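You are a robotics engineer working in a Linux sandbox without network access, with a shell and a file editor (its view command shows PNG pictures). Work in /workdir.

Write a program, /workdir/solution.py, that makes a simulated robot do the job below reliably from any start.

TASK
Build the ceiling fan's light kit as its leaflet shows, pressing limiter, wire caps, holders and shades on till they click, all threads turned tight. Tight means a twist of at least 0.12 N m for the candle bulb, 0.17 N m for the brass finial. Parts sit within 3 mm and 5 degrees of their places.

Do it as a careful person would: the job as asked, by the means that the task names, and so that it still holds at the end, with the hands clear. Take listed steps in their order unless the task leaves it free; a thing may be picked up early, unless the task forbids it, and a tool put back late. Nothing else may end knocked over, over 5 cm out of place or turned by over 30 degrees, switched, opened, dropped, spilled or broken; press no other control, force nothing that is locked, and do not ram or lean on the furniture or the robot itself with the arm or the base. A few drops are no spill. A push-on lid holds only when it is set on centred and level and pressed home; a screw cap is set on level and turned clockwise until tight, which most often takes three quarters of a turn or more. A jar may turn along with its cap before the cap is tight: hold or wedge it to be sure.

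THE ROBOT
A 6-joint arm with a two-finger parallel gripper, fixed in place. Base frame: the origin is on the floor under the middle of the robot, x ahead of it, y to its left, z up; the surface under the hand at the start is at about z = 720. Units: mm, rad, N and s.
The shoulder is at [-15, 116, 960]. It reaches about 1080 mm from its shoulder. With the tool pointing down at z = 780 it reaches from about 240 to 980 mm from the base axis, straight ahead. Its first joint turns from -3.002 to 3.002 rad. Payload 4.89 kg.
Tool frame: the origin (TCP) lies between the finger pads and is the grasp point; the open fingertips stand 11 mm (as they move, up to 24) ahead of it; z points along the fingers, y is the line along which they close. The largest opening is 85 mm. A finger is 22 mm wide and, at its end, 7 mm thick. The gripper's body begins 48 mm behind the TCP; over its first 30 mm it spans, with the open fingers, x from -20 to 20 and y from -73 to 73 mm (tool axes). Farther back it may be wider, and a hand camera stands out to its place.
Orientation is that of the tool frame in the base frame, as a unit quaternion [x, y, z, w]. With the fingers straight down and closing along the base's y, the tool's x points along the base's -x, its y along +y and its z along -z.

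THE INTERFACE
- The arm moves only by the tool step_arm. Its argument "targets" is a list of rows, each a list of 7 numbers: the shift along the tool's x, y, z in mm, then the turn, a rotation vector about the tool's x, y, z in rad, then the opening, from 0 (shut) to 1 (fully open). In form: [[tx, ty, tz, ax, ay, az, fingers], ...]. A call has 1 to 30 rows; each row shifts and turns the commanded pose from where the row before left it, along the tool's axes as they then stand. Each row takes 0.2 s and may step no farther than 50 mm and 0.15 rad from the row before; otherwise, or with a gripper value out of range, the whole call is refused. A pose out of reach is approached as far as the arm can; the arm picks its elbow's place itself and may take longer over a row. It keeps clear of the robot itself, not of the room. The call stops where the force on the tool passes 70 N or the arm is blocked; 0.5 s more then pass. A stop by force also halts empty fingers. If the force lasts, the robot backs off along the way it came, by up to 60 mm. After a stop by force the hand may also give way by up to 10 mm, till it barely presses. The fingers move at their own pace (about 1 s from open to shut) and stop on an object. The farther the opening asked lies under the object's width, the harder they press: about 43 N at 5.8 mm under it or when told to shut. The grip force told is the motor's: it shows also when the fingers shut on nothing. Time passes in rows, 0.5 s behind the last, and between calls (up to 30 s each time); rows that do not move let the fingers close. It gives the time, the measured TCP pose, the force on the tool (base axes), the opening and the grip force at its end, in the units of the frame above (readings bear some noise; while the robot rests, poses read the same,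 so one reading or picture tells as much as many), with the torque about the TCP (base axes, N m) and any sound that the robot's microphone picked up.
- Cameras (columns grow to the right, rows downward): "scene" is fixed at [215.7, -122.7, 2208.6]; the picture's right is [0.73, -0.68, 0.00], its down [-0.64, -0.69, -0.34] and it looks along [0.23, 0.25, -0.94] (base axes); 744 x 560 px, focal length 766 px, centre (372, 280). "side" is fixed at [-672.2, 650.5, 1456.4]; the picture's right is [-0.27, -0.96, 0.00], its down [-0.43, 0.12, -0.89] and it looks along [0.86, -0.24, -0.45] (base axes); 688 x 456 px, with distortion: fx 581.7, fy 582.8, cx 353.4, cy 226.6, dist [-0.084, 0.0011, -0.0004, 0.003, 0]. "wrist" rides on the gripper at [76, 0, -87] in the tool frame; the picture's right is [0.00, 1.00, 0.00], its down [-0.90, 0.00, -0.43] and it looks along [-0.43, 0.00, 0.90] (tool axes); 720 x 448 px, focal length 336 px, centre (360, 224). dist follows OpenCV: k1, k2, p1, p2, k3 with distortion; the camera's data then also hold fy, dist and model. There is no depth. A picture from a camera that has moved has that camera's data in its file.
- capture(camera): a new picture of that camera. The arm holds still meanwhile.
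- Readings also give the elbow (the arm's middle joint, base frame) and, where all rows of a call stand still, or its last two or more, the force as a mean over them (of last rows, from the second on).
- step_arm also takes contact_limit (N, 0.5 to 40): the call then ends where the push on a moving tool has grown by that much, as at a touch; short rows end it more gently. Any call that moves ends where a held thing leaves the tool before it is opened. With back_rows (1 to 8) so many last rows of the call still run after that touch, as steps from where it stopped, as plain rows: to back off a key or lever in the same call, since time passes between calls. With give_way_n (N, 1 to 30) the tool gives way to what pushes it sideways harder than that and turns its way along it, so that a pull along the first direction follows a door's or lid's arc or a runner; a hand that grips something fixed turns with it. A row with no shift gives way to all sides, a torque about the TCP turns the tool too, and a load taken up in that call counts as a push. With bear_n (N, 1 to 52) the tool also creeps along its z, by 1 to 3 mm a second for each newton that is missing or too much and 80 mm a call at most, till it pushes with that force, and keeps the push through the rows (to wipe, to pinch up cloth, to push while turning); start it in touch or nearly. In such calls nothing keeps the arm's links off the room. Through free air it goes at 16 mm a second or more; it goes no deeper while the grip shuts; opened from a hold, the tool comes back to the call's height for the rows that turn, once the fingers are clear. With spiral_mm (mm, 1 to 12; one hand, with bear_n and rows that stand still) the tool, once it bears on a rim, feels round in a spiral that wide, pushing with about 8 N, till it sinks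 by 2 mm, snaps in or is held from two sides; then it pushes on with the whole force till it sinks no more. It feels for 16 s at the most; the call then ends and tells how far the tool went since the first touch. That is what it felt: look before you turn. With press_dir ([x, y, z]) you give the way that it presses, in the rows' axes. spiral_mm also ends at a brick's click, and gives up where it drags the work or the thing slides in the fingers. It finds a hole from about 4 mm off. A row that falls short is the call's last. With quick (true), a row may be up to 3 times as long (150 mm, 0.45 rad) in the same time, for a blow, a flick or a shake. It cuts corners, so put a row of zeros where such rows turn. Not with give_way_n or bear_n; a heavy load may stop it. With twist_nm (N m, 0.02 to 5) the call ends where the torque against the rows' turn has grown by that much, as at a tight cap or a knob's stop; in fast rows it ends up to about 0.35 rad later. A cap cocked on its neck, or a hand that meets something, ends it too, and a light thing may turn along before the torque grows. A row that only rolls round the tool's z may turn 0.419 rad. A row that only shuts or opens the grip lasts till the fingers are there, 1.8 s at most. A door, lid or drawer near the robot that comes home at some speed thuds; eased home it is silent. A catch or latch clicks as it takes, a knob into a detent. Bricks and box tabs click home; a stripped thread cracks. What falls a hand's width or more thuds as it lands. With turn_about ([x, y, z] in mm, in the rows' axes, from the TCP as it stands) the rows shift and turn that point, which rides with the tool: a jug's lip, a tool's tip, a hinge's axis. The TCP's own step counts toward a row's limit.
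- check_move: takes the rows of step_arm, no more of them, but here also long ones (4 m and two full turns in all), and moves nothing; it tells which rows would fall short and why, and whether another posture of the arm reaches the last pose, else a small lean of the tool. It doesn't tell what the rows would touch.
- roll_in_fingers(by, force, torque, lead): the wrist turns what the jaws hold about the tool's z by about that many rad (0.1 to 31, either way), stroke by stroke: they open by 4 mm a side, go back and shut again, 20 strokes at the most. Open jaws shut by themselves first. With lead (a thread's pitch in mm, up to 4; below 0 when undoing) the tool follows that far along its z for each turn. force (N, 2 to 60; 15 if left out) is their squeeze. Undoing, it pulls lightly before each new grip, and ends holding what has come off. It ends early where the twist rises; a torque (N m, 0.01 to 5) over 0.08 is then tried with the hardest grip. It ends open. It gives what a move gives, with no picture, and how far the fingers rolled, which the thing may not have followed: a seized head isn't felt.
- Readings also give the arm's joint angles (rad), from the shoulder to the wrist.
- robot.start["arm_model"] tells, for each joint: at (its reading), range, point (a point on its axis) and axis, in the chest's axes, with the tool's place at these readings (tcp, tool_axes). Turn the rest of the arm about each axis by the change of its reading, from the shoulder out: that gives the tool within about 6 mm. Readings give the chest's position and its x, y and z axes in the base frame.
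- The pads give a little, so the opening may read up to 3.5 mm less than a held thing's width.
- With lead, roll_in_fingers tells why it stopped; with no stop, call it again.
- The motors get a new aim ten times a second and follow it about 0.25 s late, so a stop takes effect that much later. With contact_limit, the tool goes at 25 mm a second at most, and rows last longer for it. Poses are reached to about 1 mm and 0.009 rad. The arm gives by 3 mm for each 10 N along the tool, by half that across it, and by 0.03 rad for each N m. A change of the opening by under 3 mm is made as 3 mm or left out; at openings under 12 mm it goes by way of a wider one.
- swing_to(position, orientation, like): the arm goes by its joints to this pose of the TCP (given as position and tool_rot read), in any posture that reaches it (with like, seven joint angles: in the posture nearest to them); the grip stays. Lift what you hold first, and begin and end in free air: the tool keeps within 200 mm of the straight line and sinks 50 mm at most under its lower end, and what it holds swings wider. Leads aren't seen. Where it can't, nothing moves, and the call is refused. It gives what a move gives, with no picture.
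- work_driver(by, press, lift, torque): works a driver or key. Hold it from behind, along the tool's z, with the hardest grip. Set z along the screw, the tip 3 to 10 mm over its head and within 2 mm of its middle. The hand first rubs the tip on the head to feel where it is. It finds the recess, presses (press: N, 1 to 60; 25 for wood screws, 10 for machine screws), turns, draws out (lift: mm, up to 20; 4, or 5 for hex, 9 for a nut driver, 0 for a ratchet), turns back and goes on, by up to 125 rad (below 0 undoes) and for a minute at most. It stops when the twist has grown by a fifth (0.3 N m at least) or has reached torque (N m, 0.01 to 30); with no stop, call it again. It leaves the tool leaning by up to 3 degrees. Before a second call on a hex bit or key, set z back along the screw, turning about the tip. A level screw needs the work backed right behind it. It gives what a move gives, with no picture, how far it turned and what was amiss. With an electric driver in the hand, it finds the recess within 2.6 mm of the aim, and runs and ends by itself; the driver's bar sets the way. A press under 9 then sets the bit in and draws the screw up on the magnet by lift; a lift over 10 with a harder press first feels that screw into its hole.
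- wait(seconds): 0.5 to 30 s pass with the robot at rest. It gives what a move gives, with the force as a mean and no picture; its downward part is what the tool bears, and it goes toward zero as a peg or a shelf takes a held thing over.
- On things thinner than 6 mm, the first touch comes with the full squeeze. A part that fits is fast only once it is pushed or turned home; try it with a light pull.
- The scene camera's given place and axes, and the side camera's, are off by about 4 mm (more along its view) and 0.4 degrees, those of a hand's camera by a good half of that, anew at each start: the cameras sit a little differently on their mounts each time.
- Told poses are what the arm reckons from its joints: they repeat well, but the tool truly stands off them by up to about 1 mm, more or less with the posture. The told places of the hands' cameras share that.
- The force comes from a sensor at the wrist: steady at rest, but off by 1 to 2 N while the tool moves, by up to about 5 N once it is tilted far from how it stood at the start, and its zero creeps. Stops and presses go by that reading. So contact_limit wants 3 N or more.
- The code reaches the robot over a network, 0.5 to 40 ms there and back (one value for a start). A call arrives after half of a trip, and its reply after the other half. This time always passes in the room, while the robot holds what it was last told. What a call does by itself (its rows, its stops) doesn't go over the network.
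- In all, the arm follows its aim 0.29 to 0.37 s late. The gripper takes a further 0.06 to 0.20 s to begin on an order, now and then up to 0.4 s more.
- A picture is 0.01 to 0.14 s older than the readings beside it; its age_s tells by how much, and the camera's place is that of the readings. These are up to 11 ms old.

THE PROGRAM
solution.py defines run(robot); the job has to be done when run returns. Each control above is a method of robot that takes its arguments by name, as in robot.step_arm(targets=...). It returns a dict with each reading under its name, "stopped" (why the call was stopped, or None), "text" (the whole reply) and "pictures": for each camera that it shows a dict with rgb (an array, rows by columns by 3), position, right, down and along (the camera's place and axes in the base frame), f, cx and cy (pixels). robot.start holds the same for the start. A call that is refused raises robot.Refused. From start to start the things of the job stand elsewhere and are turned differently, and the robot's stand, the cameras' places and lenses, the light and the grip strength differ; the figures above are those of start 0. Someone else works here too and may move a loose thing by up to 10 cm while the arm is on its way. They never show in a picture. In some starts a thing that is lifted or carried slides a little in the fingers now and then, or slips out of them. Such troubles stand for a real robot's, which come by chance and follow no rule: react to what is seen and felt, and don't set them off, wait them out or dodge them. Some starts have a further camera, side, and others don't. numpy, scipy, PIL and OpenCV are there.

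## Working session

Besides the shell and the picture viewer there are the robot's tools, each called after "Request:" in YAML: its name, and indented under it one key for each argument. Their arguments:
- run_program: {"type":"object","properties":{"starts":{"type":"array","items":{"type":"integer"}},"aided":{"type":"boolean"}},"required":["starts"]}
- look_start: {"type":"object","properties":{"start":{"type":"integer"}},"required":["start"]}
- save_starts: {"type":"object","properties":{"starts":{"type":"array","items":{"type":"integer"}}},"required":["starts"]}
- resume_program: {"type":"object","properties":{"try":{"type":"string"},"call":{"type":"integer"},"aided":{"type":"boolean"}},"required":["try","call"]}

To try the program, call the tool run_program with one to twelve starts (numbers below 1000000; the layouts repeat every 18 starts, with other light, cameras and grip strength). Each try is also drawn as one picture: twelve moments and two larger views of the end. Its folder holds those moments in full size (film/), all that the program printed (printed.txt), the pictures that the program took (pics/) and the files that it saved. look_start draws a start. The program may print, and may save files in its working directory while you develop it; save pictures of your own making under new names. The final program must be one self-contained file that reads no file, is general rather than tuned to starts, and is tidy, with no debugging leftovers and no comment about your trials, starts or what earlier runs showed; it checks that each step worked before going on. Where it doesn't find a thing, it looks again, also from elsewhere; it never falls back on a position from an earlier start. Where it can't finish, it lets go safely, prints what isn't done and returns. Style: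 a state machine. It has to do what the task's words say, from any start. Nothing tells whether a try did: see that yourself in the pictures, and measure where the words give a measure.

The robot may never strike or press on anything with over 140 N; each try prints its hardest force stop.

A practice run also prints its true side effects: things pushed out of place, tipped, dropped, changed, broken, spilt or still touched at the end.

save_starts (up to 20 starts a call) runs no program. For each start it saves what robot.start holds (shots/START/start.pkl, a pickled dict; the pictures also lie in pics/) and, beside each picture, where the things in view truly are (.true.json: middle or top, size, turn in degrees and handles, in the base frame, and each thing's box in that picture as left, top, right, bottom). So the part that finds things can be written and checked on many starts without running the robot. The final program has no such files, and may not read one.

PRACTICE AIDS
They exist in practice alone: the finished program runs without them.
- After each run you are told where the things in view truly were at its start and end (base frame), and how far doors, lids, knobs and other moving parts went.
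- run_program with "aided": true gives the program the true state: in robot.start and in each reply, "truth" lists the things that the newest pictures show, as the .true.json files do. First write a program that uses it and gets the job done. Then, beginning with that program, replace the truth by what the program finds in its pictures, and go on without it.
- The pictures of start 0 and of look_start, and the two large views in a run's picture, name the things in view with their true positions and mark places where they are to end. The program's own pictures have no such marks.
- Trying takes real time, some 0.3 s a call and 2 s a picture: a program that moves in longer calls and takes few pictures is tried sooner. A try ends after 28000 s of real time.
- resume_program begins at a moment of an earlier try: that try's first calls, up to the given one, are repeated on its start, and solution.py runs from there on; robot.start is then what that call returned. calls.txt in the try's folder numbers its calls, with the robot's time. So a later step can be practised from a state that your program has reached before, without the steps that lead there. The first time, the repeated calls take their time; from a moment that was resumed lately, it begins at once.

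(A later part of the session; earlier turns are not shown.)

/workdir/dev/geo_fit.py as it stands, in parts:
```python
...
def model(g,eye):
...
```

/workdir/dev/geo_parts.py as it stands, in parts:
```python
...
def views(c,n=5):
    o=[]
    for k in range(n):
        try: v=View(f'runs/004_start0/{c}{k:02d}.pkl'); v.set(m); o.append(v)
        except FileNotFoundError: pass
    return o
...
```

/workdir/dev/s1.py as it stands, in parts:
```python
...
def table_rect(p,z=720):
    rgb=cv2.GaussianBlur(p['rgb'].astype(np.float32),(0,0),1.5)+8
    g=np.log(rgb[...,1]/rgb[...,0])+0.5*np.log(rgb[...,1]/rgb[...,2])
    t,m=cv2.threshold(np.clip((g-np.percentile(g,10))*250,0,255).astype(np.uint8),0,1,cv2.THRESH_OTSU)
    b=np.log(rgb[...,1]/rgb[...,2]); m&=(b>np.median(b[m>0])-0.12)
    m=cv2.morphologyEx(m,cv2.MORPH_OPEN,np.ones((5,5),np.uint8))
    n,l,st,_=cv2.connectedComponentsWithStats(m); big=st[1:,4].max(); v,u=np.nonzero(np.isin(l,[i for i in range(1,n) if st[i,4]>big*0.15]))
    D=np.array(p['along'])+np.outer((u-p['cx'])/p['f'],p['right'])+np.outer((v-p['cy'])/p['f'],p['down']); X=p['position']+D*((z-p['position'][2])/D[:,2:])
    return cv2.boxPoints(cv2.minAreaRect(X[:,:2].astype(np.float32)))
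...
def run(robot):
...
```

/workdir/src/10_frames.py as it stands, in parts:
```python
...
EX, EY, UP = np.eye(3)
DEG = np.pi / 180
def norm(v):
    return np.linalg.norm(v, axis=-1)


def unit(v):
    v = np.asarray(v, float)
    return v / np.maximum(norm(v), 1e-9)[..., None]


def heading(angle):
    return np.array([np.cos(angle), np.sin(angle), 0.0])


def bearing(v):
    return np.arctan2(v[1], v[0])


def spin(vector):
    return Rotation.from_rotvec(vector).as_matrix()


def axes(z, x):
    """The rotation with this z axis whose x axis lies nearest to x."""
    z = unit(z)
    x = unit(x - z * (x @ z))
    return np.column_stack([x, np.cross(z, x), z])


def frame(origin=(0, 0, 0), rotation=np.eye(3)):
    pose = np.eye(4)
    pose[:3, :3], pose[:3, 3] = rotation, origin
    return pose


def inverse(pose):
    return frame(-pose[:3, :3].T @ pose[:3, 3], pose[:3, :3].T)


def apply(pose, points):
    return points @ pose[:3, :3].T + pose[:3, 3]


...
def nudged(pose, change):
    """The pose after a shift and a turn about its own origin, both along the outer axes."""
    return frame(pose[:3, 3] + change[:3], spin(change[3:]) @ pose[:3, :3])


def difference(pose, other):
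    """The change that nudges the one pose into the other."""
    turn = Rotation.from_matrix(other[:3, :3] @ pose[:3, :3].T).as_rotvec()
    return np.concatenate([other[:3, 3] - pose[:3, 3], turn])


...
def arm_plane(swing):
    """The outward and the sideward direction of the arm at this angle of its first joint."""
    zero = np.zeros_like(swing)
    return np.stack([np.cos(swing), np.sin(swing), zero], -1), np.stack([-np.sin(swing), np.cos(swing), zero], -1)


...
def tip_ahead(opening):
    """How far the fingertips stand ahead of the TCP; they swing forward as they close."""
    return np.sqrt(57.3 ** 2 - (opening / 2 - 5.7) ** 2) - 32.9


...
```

View /workdir/v/m.png

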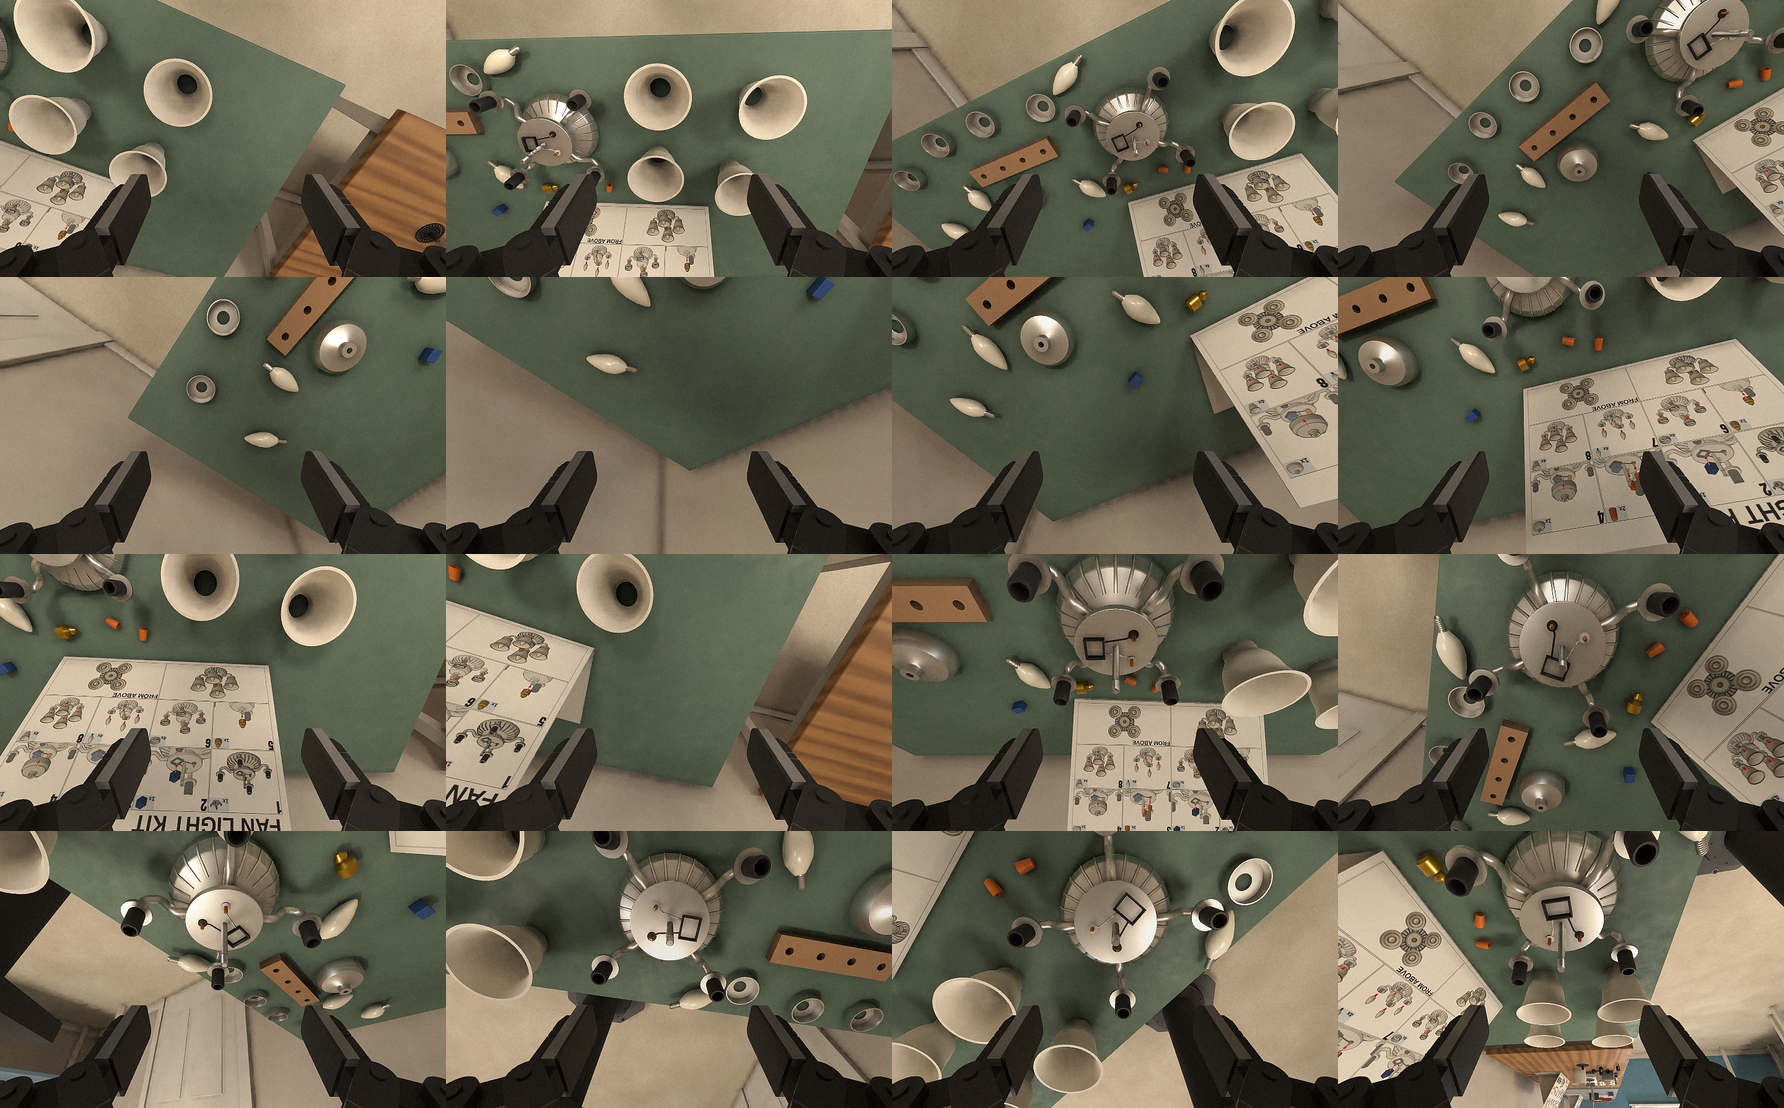

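```bash
cd /workdir; cat > src/20_shapes.py <<'EOF'


# ---------------------------------------------------------------------------------------------- shapes

class Lathe:
    """A solid of revolution round z. Its profile (r, z) runs with the material on the left."""

    MARGIN = 40

    def __init__(self, profile, creases=()):
        self.profile = np.array(profile, float)
        self.start, self.run = self.profile[:-1], np.diff(self.profile, axis=0)
        self.normals = unit(self.run[:, ::-1] * (1, -1))
        self.creases = creases
        wide, self.low, high = self.profile[:, 0].max(), self.profile[:, 1].min(), self.profile[:, 1].max()
        self.centre, self.radius = UP * (self.low + high) / 2, np.hypot(wide, (high - self.low) / 2)
        solid = np.zeros((int(2 * (high - self.low + 2 * self.MARGIN)), int(2 * (wide + self.MARGIN))), np.uint8)
        corners = (self.profile - (0, self.low - self.MARGIN)) * 2
        cv2.fillPoly(solid, [np.round(corners * 16).astype(np.int32)], 1, shift=4)
        self.gaps = (ndimage.distance_transform_edt(solid == 0) - ndimage.distance_transform_edt(solid)) / 2

    def edges(self, eye, spacing):
        """Points on the creases and outlines that face the eye, and their tangents."""
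        points, tangents = [np.zeros((0, 3))], [np.zeros((0, 3))]
        for k, (r, z) in enumerate(self.start):
            if r > 0:
                turn = np.linspace(0, 2 * np.pi, max(8, int(2 * np.pi * r / spacing)), endpoint=False)
                out, tangent = arm_plane(turn)
                facing = np.column_stack([out @ eye - r, np.full(len(turn), eye[2] - z)]) @ self.normals[[k - 1, k]].T > 0
                keep = facing.any(1) if k in self.creases else facing[:, 0] != facing[:, 1]
                points.append(out[keep] * r + UP * z)
                tangents.append(tangent[keep])
            (dr, dz), (nr, nz) = self.run[k], self.normals[k]
            cosine = (r - nz * (eye[2] - z) / nr) / max(norm(eye[:2]), 1e-6) if nr > 0.05 else 2
            if abs(cosine) < 1:
                count = max(1, int(np.hypot(dr, dz) / spacing))
                for side in (-1, 1):
                    out = heading(bearing(eye) + side * np.arccos(cosine))
                    line = out * dr + UP * dz
                    points.append(out * r + UP * z + np.outer((np.arange(count) + 0.5) / count, line))
                    tangents.append(np.tile(unit(line), (count, 1)))
        return np.concatenate(points), np.concatenate(tangents)

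    def first_hit(self, eye, rays):
        """The share of each ray after which it meets the surface (infinite if it does not)."""
        (r, z), (dr, dz) = self.start.T, self.run.T
        dz = np.where(np.abs(dz) < 0.02, 0.02, dz)
        slope, climb = dr / dz, rays[:, 2:]
        at_eye = r + slope * (eye[2] - z)
        a = (rays[:, :2] ** 2).sum(1, keepdims=True) - (slope * climb) ** 2
        b = (rays[:, :2] @ eye[:2])[:, None] - at_eye * slope * climb
        square = b * b - a * (eye[:2] @ eye[:2] - at_eye ** 2)
        root = np.sqrt(np.maximum(square, 0))
        shares = (-b + np.stack([root, -root])) / np.where(np.abs(a) < 1e-9, 1e-9, a)
        along = (eye[2] + shares * climb - z) / dz
        real = (square > 0) & (along >= 0) & (along <= 1) & (shares > 0)
        return np.where(real, shares, np.inf).min((0, 2))

    def distance(self, points):
        place = np.stack([points[:, 2] - self.low + self.MARGIN, norm(points[:, :2])], -1) * 2
        cell = np.clip(np.round(place), 0, np.array(self.gaps.shape) - 1).astype(int)
        beyond = np.maximum(norm(place - cell) - 1, 0) / 2
        return self.gaps[cell[:, 0], cell[:, 1]] + 0.7 * beyond


class Box:
    """A block between two corners."""

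    def __init__(self, corner, opposite):
        self.centre = (np.array(corner, float) + opposite) / 2
        self.half = np.abs(np.array(opposite, float) - corner) / 2
        self.radius = norm(self.half)

    def edges(self, eye, spacing):
        points, tangents = [np.zeros((0, 3))], [np.zeros((0, 3))]
        eye = eye - self.centre
        for axis, first, second in itertools.product(range(3), (-1, 1), (-1, 1)):
            signs = np.roll([0, first, second], axis)
            if (signs * eye > self.half).any():
                count = max(1, int(2 * self.half[axis] / spacing))
                shares = np.outer((np.arange(count) + 0.5) * 2 / count - 1, np.eye(3)[axis])
                points.append(self.centre + (signs + shares) * self.half)
                tangents.append(np.tile(np.eye(3)[axis], (count, 1)))
        return np.concatenate(points), np.concatenate(tangents)

    def first_hit(self, eye, rays):
        rays = np.where(np.abs(rays) < 1e-9, 1e-9, rays)
        shares = np.stack([self.centre - self.half - eye, self.centre + self.half - eye])[:, None] / rays
        enter, leave = shares.min(0).max(1), shares.max(0).min(1)
        return np.where((enter < leave) & (enter > 0), enter, np.inf)

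    def distance(self, points):
        beyond = np.abs(points - self.centre) - self.half
        return norm(np.maximum(beyond, 0)) + np.minimum(beyond.max(1), 0)


@dataclass(eq=False)
class Piece:
    """A shape at its place in a model. Only traced pieces are matched with the edges of a picture."""
    shape: object
    pose: np.ndarray = field(default_factory=frame)
    traced: bool = True


def placed(pieces, pose):
    return [Piece(piece.shape, pose @ piece.pose, piece.traced) for piece in pieces]


def beam(start, end, depth, width, across=EX):
    """An untraced block from one point to another."""
    line = np.subtract(end, start)
    block = Box((-width / 2, -depth / 2, 0), (width / 2, depth / 2, norm(line)))
    return Piece(block, frame(start, axes(line, across)), False)


def first_hits(pieces, eye, rays):
    """The share of each ray from the eye after which it meets one of the pieces."""
    shares, directions = np.full(len(rays), np.inf), unit(rays)
    for piece in pieces:
        centre = apply(piece.pose, piece.shape.centre) - eye
        near = centre @ centre - np.maximum(directions @ centre, 0) ** 2 < piece.shape.radius ** 2
        if near.any():
            rotation = piece.pose[:3, :3]
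            hits = piece.shape.first_hit((eye - piece.pose[:3, 3]) @ rotation, rays[near] @ rotation)
            shares[near] = np.minimum(shares[near], hits)
    return shares


def distances(pieces, points, within):
    """How far each point lies from the nearest piece, looking no farther than within."""
    gaps = np.zeros(len(points)) + within
    low, high = points.min(0), points.max(0)
    for piece in pieces:
        centre = apply(piece.pose, piece.shape.centre)
        if norm(centre - np.clip(centre, low, high)) < piece.shape.radius + gaps.max():
            near = ((points - centre) ** 2).sum(1) < (piece.shape.radius + np.maximum(gaps, 0)) ** 2
            if near.any():
                gaps[near] = np.minimum(gaps[near], piece.shape.distance(apply(inverse(piece.pose), points[near])))
    return gaps


# --------------------------------------------------------------------------------------------- the kit

def turned(profile, *creases):
    return [Piece(Lathe(profile, creases))]


SOCKETS = [np.array([x, y, 0.0]) for x, y in ((79.2, 79.2), (-79.2, 79.2), (-79.2, -79.2), (79.2, -79.2))]
POSTS = [np.array([-20.0, y, 0.0]) for y in (-19, 19)]


def fitter_model():
    base = Lathe([(0, 0), (78, 0), (78, 9), (70, 24), (55, 37), (38, 45), (38, 66), (0, 66)])
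    pieces = [Piece(base, traced=False)]
    pieces += turned([(0, 70.5), (49.4, 70.5), (49.4, 73.5), (0, 73.5)], 2)
    pieces += turned([(0, 73.5), (4, 73.5), (4, 141.5), (3, 142.5), (0, 142.5)])
    for corner, opposite in (((13, -15), (15.1, 15)), ((34.9, -15), (37, 15)),
                             ((15.1, -15), (34.9, -12.9)), ((15.1, 12.9), (34.9, 15))):
        pieces.append(Piece(Box((*corner, 73.5), (*opposite, 79.3))))
    post = turned([(0, 73.5), (5.9, 73.5), (5.9, 75.3), (2.2, 75.3), (2.2, 86.5), (0, 86.5)], 2)
    socket = turned([(0, 62.5), (19, 62.5), (19, 65.5), (10.86, 65.5), (10.86, 95.7), (9.6, 97.7), (7.65, 97.7),
                     (7.65, 82), (0, 82)], 2, 3, 6)
    for place in POSTS:
        pieces += placed(post, frame(place))
    for place in SOCKETS:
        pieces += placed(socket, frame(place))
        course = [unit(place) * r + UP * z for r, z in ((38, 56), (62, 56), (88, 34), (108, 38), (112, 62))]
        pieces += [beam(a, b, 12, 11, np.cross(UP, place)) for a, b in zip(course, course[1:])]
    return pieces


def rack_model():
    hole = turned([(6.6, 20), (6.6, 19.9), (6.7, 19.9), (6.7, 20), (6.6, 20)], 0)
    return [Piece(Box((-105, -24, 0), (105, 24, 20)))] + [placed(hole, frame(EX * x))[0] for x in RACK_HOLES]


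def leaflet_model():
    sheet = Piece(Box((-210, -1, 0), (210, 1, 297)), frame(rotation=spin(-EX * 35 * DEG)))
    return [sheet, Piece(Box((-180, 60, 0), (180, 200, 70)), traced=False)]


RACK_HOLES = (-81.0, -27.0, 27.0, 81.0)
MODELS = {
    "fitter": fitter_model(),
    "rack": rack_model(),
    "leaflet": leaflet_model(),
    "limiter": [Piece(Box((-9, -12, 0), (9, 12, 20)))],
    "cap": turned([(0, 11), (3.9, 11), (3.9, 0), (7.6, 0), (6.1, 21.5), (0, 21.5)], 2, 3, 4),
    "cover": turned([(47, 0), (41, 32), (12, 44), (12, 54), (4.67, 54), (4.67, 43), (39.5, 30), (45, 0), (47, 0)],
                    0, 1, 3, 4),
    "finial": turned([(0, 15), (5.2, 15), (5.2, 0), (8.2, 0), (12.05, 2.83), (12.05, 18.07), (5.8, 21.54),
                      (8.1, 28.15), (2.93, 34.5), (0, 34.5)], 2, 4, 5, 7, 8),
    "holder": turned([(11.57, 0), (29.5, 0), (29.05, 20), (27.3, 20), (27.3, 4), (11.57, 4), (11.57, 0)], 1, 2, 3, 5),
    "bulb": turned([(0, -2.5), (5.3, 0), (5.3, 18.95), (7.19, 18.95), (16.12, 34.87), (17.51, 46.38), (16.51, 58.37),
                    (11.94, 74.59), (5.95, 87.46), (2, 92.4), (0, 92.4)]),
    "shade": turned([(20.7, 0), (24.6, 0), (24.6, 12), (26, 19), (36, 36.6), (39, 48), (47, 89), (54, 96), (49.85, 96),
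                     (43, 89), (35, 48), (32, 37.5), (22, 19.5), (20.7, 12), (20.7, 0)], 0, 1, 7, 8),
}


def finger_model(opening):
    """The fingers in the tool frame, as far as they hide things from the wrist camera."""
    tip, half = tip_ahead(opening), opening / 2
    knuckle = (0, 55 + opening * 0.1, -63 - opening * 0.28)
    finger = [Piece(Box((-11.5, half + 0.3, tip - 39), (11.5, half + 8, tip + 0.5)), traced=False),
              Piece(Box((-9, half + 6, tip - 40), (9, half + 15, tip - 4)), traced=False),
              beam((0, half + 6, tip - 30), (0, half + 22, tip - 56), 22, 30),
              beam((0, half + 6, tip - 37), (0, 13, -78), 17, 41),
              beam((0, half + 25, tip - 48), knuckle, 18, 30)]
    palm = Piece(Box((-21, -35, -80), (21, 35, -47)), traced=False)
    return finger + placed(finger, frame(rotation=spin(UP * np.pi))) + [palm]
EOF
cat > src/30_vision.py <<'EOF'


# ---------------------------------------------------------------------------------------------- vision

def camera_pose(picture):
    return frame(picture["position"], axes(picture["along"], np.array(picture["right"], float)))


class Calibration:
    """How the wrist camera sits on the tool: as the robot tells it, and the correction found in the pictures."""

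    def __init__(self):
        self.told_mounts = []
        self.correction = np.eye(4)
        self.zoom = 1.0

    @property
    def told_mount(self):
        mean = np.mean(self.told_mounts, 0)
        return frame(mean[:3, 3], axes(mean[:3, 2], mean[:3, 0]))

    @property
    def mount(self):
        return self.told_mount @ self.correction


class View:
    """A picture with the place it was taken from."""

    def __init__(self, picture, calibration=None, opening=None):
        self.rgb = np.ascontiguousarray(picture["rgb"])
        self.focal, self.centre = picture["f"], np.array([picture["cx"], picture["cy"]]) - 0.5
        if np.any(picture.get("dist", 0)):
            lens = np.array([[self.focal, 0, self.centre[0]], [0, picture["fy"], self.centre[1]], [0, 0, 1]])
            plain = np.array([[self.focal, 0, self.centre[0]], [0, self.focal, self.centre[1]], [0, 0, 1]])
            self.rgb = cv2.undistort(self.rgb, lens, np.array(picture["dist"], float), None, plain)
        self.size = np.array(self.rgb.shape[1::-1])
        self.told, self.calibration = camera_pose(picture), calibration or Calibration()
        self.hand = [] if opening is None else placed(finger_model(opening), self.tool)
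        self.smooth = cv2.GaussianBlur(self.rgb.astype(np.float32), (0, 0), 0.7)
        level = cv2.blur(self.smooth.mean(2), (5, 5))[..., None] + 25
        self.slopes = [cv2.Scharr(self.smooth, -1, dx, 1 - dx, scale=1 / 32) / level for dx in (1, 0)]

    @property
    def pose(self):
        return self.told @ self.calibration.correction

    @property
    def eye(self):
        return self.pose[:3, 3]

    @property
    def f(self):
        return self.focal * self.calibration.zoom

    @property
    def tool(self):
        return self.told @ inverse(self.calibration.told_mount)

    def project(self, points):
        local = apply(inverse(self.pose), points)
        return self.centre + self.f * local[..., :2] / np.maximum(local[..., 2:], 1)

    def rays(self, pixels):
        flat = (np.asarray(pixels, float) - self.centre) / self.f
        return np.concatenate([flat, np.ones_like(flat[..., :1])], -1) @ self.pose[:3, :3].T

    def on_level(self, pixels, z):
        rays = self.rays(pixels)
        return self.eye + rays * (z - self.eye[2]) / np.minimum(rays[..., 2:], -1e-3)

    def shows(self, points, screens=()):
        """Whether each point lies in the picture and in front of the hand and of these pieces."""
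        pixels, rays = self.project(points), points - self.eye
        seen = ((pixels > 3) & (pixels < self.size - 4)).all(1)
        if seen.any():
            shares = first_hits(self.hand + list(screens), self.eye, rays[seen])
            seen[seen] = (1 - shares) * norm(rays[seen]) < 3
        return seen

    def sample(self, image, pixels):
        pixels = np.asarray(pixels, np.float32)
        return cv2.remap(image, pixels[..., 0], pixels[..., 1], cv2.INTER_LINEAR, borderMode=cv2.BORDER_REPLICATE)


class Trace:
    """The edges of a model that one view shows, as points and tangents in the model's frame."""

    def __init__(self, view, pieces, pose, screens=(), spacing=3.5):
        self.view = view
        points, tangents = [], []
        for piece in pieces:
            if piece.traced:
                eye = apply(inverse(pose @ piece.pose), view.eye)
                on_piece, along = piece.shape.edges(eye, spacing * norm(eye - piece.shape.centre) / view.f)
                points.append(apply(piece.pose, on_piece))
                tangents.append(along @ piece.pose[:3, :3].T)
        points, tangents = np.concatenate(points), np.concatenate(tangents)
        seen = view.shows(apply(pose, points), placed(pieces, pose) + list(screens))
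        self.points, self.tangents = points[seen], tangents[seen]

    def __len__(self):
        return len(self.points)

    def drawn(self, pose):
        """The pixels of the points and the normals of the edges there."""
        pixels = self.view.project(apply(pose, self.points))
        along = unit(self.view.project(apply(pose, self.points + 0.1 * self.tangents)) - pixels)
        return pixels, along[:, ::-1] * (-1, 1)

    def strengths(self, pixels, normals):
        """How clearly the picture has an edge with this normal, for some pixels to each point."""
        dx, dy = (self.view.sample(slope, pixels) for slope in self.view.slopes)
        nx, ny = normals[:, None, None, 0], normals[:, None, None, 1]
        return norm(dx * nx + dy * ny) - 1.2 * norm(dy * nx - dx * ny)

    def match(self, pose, reach):
        """For each point: the offset along its normal to the likeliest edge, and the trust in that edge (0 to 1)."""
        pixels, normals = self.drawn(pose)
        steps = np.arange(-reach - 0.5, reach + 0.6, 0.5)
        across = pixels[:, None] + steps[:, None] * normals[:, None]
        aside = normals[:, None, ::-1] * (1, -1)
        profile = sum(self.strengths(across + k * aside, normals) for k in (-1, 0, 1)) / 3
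        before, here, after = profile[:, :-2], profile[:, 1:-1], profile[:, 2:]
        trust = np.where((here >= before) & (here > after) & (here > 0), here ** 2 / (here ** 2 + 0.025 ** 2), 0)
        offsets = steps[1:-1] + 0.25 * (before - after) / np.minimum(before - 2 * here + after, -1e-6)
        best = np.arange(len(pixels)), (trust / (1 + (offsets / (0.6 * reach)) ** 2)).argmax(1)
        return np.clip(offsets[best], -reach, reach), trust[best]

    def gradients(self, pose):
        """The points in the base frame, and how their offsets along the normals change as they move."""
        points, camera = apply(pose, self.points), self.view.pose
        local, normals = apply(inverse(camera), points), self.drawn(pose)[1]
        slope = np.column_stack([normals, -(normals * local[:, :2]).sum(1) / local[:, 2]]) * self.view.f / local[:, 2:]
        return points, slope @ camera[:3, :3].T

    def support(self, pose):
        """How many of the points lie on an edge of the picture."""
        offsets, trust = self.match(pose, 2.0)
        return (trust * np.exp(-(offsets / 0.9) ** 2)).sum()


def robust_weights(offsets, trust, reach):
    return trust / (1 + (offsets / (0.25 * reach)) ** 2)


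@dataclass(eq=False)
class Fit:
    """A measured pose, the share of its edge points that the pictures bear out, and how many points there were."""
    pose: np.ndarray
    score: float
    count: int


def fit_pose(views, pieces, pose, spread, screens=(), reaches=(6, 4, 2.5, 1.5), along=np.eye(3)):
    """Moves a model onto the edges in the views. The spread says how far the given pose may be off, in shifts
    and turns along the given axes."""
    basis = np.kron(np.eye(2), along)
    stiffness, guess, traces = basis @ np.diag(1 / np.square(spread)) @ basis.T, pose, []
    for stage, reach in enumerate(reaches):
        if stage in (0, len(reaches) - 2):
            traces = [trace for trace in (Trace(view, pieces, pose, screens) for view in views) if len(trace) > 3]
        if not traces:
            return Fit(pose, 0.0, 0)
        offsets, trust = np.concatenate([trace.match(pose, reach) for trace in traces], 1)
        points, slopes = np.concatenate([trace.gradients(pose) for trace in traces], 1)
        rows = np.hstack([slopes, np.cross(points - pose[:3, 3], slopes)])
        pull, change = stiffness @ difference(pose, guess), np.zeros(6)
        for repeat in range(4):
            weights = robust_weights(offsets - rows @ change, trust, reach * (2 if repeat == 0 else 1))
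            change = np.linalg.solve(rows.T * weights @ rows + stiffness, rows.T * weights @ offsets + pull)
        pose = nudged(pose, change)
    count = sum(map(len, traces))
    return Fit(pose, sum(trace.support(pose) for trace in traces) / count, count)


def calibrate(views, pieces, pose, screens):
    """Finds the pose of a model together with the correction of the camera, from views all round it."""
    calibration = views[0].calibration
    stiffness = np.diag(1 / np.square([20, 20, 20, 0.003, 0.003, 0.2] + [5, 5, 8, 0.01, 0.01, 0.01] + [0.004]))
    for reach in (9, 7, 5, 4, 3, 2, 2, 1.5, 1.5):
        rows, matches = [], []
        for trace in filter(len, (Trace(view, pieces, pose, screens) for view in views)):
            points, slopes = trace.gradients(pose)
            camera, (pixels, normals) = trace.view.pose, trace.drawn(pose)
            rows.append(np.column_stack([
                slopes, np.cross(points - pose[:3, 3], slopes),
                -slopes @ camera[:3, :3], -np.cross(points - camera[:3, 3], slopes) @ camera[:3, :3],
                (normals * (pixels - trace.view.centre)).sum(1)]))
            matches.append(trace.match(pose, reach))
        rows, (offsets, trust) = np.concatenate(rows), np.concatenate(matches, 1)
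        level = np.concatenate([np.zeros(3), np.cross(pose[:3, 2], UP)])
        pull = stiffness @ np.concatenate([level, difference(calibration.correction, np.eye(4)), [1 - calibration.zoom]])
        change = np.zeros(13)
        for repeat in range(4):
            weights = 0.1 * robust_weights(offsets - rows @ change, trust, reach * (2 if repeat == 0 else 1))
            change = np.linalg.solve(rows.T * weights @ rows + stiffness, rows.T * weights @ offsets + pull)
        pose = nudged(pose, change[:6])
        calibration.correction = calibration.correction @ frame(change[6:9], spin(change[9:12]))
        calibration.zoom *= 1 + change[12]
    return pose
EOF
cat > dev/dlib.py <<'EOF'
import pickle,glob,sys,time,os
for f in sorted(glob.glob('/workdir/src/[1-9]*.py')): exec(compile(open(f).read(),f,'exec'))
def load(s,run='023'):
    d=pickle.load(open(f'/workdir/runs/{run}_start{s}/survey.pkl','rb')); cal=Calibration()
    for p in d['pics']: cal.told_mounts.append(inverse(p['tool'])@camera_pose(p))
    V=[View(p,cal,p['opening']) for p in d['pics']]
    for v,p in zip(V,d['pics']): v.tag=p['tag']
    T={(t['name'],tuple(t['centre'])):t for p in d['pics'] for t in p['truth']}
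    return d,V,list(T.values())
def overlay(view,items,scale=2,screens=(),crop=None):
    im=cv2.resize(view.rgb[...,::-1],None,fx=scale,fy=scale,interpolation=cv2.INTER_CUBIC)
    for pieces,pose in items:
        t=Trace(view,pieces,pose,screens)
        if not len(t): continue
        px,n=t.drawn(pose); o,w=t.match(pose,2.0); g=w*np.exp(-(o/0.9)**2)
        for q,a in zip(px,g): cv2.circle(im,tuple(np.round((q+0.5)*scale*4-2).astype(int)),4,(0,255,0) if a>0.4 else (0,0,255),-1,cv2.LINE_AA,2)
    if crop is not None: im=im[crop[1]*scale:crop[3]*scale,crop[0]*scale:crop[2]*scale]
    return im
def tile(ims,cols,name='/workdir/v/m.png'):
    h=max(i.shape[0] for i in ims); w=max(i.shape[1] for i in ims); out=np.zeros((h*((len(ims)+cols-1)//cols),w*cols,3),np.uint8)
    for k,i in enumerate(ims): out[k//cols*h:k//cols*h+i.shape[0],k%cols*w:k%cols*w+i.shape[1]]=i
    cv2.imwrite(name,out)
def yawed(p,a): return frame(p,spin(UP*a))
np.set_printoptions(precision=2,suppress=True,linewidth=160)
EOF
cat > dev/t2.py <<'EOF'
exec(open('dev/dlib.py').read())
for s in range(1,10):
    d,V,T=load(s); F=[t for t in T if 'fitter' in t['name']][0]; P=yawed((F['centre'][0],F['centre'][1],720),F['yaw']*DEG)
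    C=[v for v in V if v.tag=='cal']; t0=time.time(); P=calibrate(C,MODELS['fitter'],P,[]); cal=V[0].calibration
    print(s,P[:3,3],F['centre'],round(bearing(P[:3,0])/DEG,2),'tilt',(P[:2,2]/DEG),'corr',difference(np.eye(4),cal.correction)*[1,1,1,57.3,57.3,57.3],round(cal.zoom,4),round(time.time()-t0,1))
    fs=[fit_pose([v],MODELS['fitter'],P,[5,5,1,.003,.003,.1]) for v in C]
    print('   ',np.array([f.score for f in fs]),[f.count for f in fs],'dev',np.abs([difference(P,f.pose) for f in fs]).max(0)*[1,1,1,57,57,57])
    if s==9: tile([overlay(v,[(MODELS['fitter'],P)],2,crop=(160,0,560,300)) for v in C[:4]],2)
EOF
python dev/t2.py
```

```text
1 [602.09 126.9  720.51] [602.0, 127.0, 791.0] -42.72 tilt [0.04 0.03] corr [ 0.9  -0.24 -1.43  0.05 -0.13  0.01] 1.0002 0.6
    [0.65 0.69 0.66 0.7  0.63 0.74] [878, 796, 699, 804, 837, 834] dev [0.17 0.26 0.11 0.08 0.06 0.02]
2 [548.73 155.5  720.83] [549.0, 156.0, 791.0] -43.46 tilt [0.04 0.06] corr [ 1.16  2.64 -1.96 -0.06 -0.09  0.  ] 1.0001 0.6
    [0.62 0.62 0.59 0.63 0.56 0.67] [858, 779, 692, 792, 830, 799] dev [0.2  0.2  0.24 0.12 0.09 0.05]
3 [522.63 240.   720.28] [523.0, 241.0, 791.0] -45.09 tilt [ 0.05 -0.01] corr [ 2.59  1.21 -2.6  -0.03  0.03 -0.  ] 0.9995 0.6
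    [0.65 0.7  0.66 0.72 0.71 0.65 0.73] [861, 777, 701, 792, 741, 842, 810] dev [0.26 0.27 0.15 0.03 0.12 0.04]
4 [594.01 243.81 720.78] [594.0, 244.0, 791.0] 129.52 tilt [0.03 0.06] corr [-0.38  2.07  3.34  0.15  0.02  0.05] 1.001 0.7
    [0.54 0.59 0.52 0.6  0.6  0.54 0.59] [864, 775, 738, 781, 730, 818, 830] dev [0.46 0.25 0.48 0.09 0.09 0.03]
5 [548.25 281.44 719.97] [548.0, 281.0, 791.0] 57.14 tilt [-0.  0.] corr [-0.94 -1.07  2.94 -0.01  0.15  0.03] 1.0002 0.7
    [0.65 0.67 0.64 0.73 0.71 0.62 0.68] [812, 844, 725, 820, 764, 803, 811] dev [0.2  0.2  0.12 0.08 0.02 0.02]
6 [589.11 207.97 721.81] [588.0, 208.0, 791.0] -47.6 tilt [0.02 0.04] corr [ 1.73  0.07 -0.36  0.07  0.13 -0.07] 1.0002 0.7
    [0.57 0.58 0.55 0.56 0.58 0.53 0.59] [881, 774, 705, 786, 745, 868, 841] dev [0.09 0.22 0.39 0.11 0.12 0.08]
7 [506.38 309.29 720.38] [507.0, 310.0, 791.0] -46.38 tilt [0.07 0.07] corr [ 1.91 -1.03 -0.82  0.33  0.06  0.01] 1.0003 0.7
    [0.66 0.71 0.67 0.71 0.71 0.64 0.72] [879, 780, 711, 795, 750, 863, 846] dev [0.22 0.36 0.32 0.11 0.08 0.02]
8 [588.94 289.29 720.45] [590.0, 289.0, 791.0] -12.04 tilt [ 0.05 -0.01] corr [-1.72  1.03 -3.51  0.23 -0.02  0.04] 1.0 0.7
    [0.6  0.68 0.64 0.68 0.71 0.58 0.68] [759, 786, 766, 761, 815, 741, 773] dev [0.2  0.18 0.55 0.08 0.13 0.05]
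9 [629.9  275.51 720.78] [629.0, 276.0, 791.0] -44.95 tilt [-0.04  0.05] corr [-0.77 -0.46  5.15  0.13 -0.08 -0.02] 1.0006 0.7
    [0.66 0.7  0.67 0.71 0.74 0.64 0.71] [874, 784, 706, 804, 752, 864, 845] dev [0.13 0.17 0.39 0.08 0.09 0.05]
```

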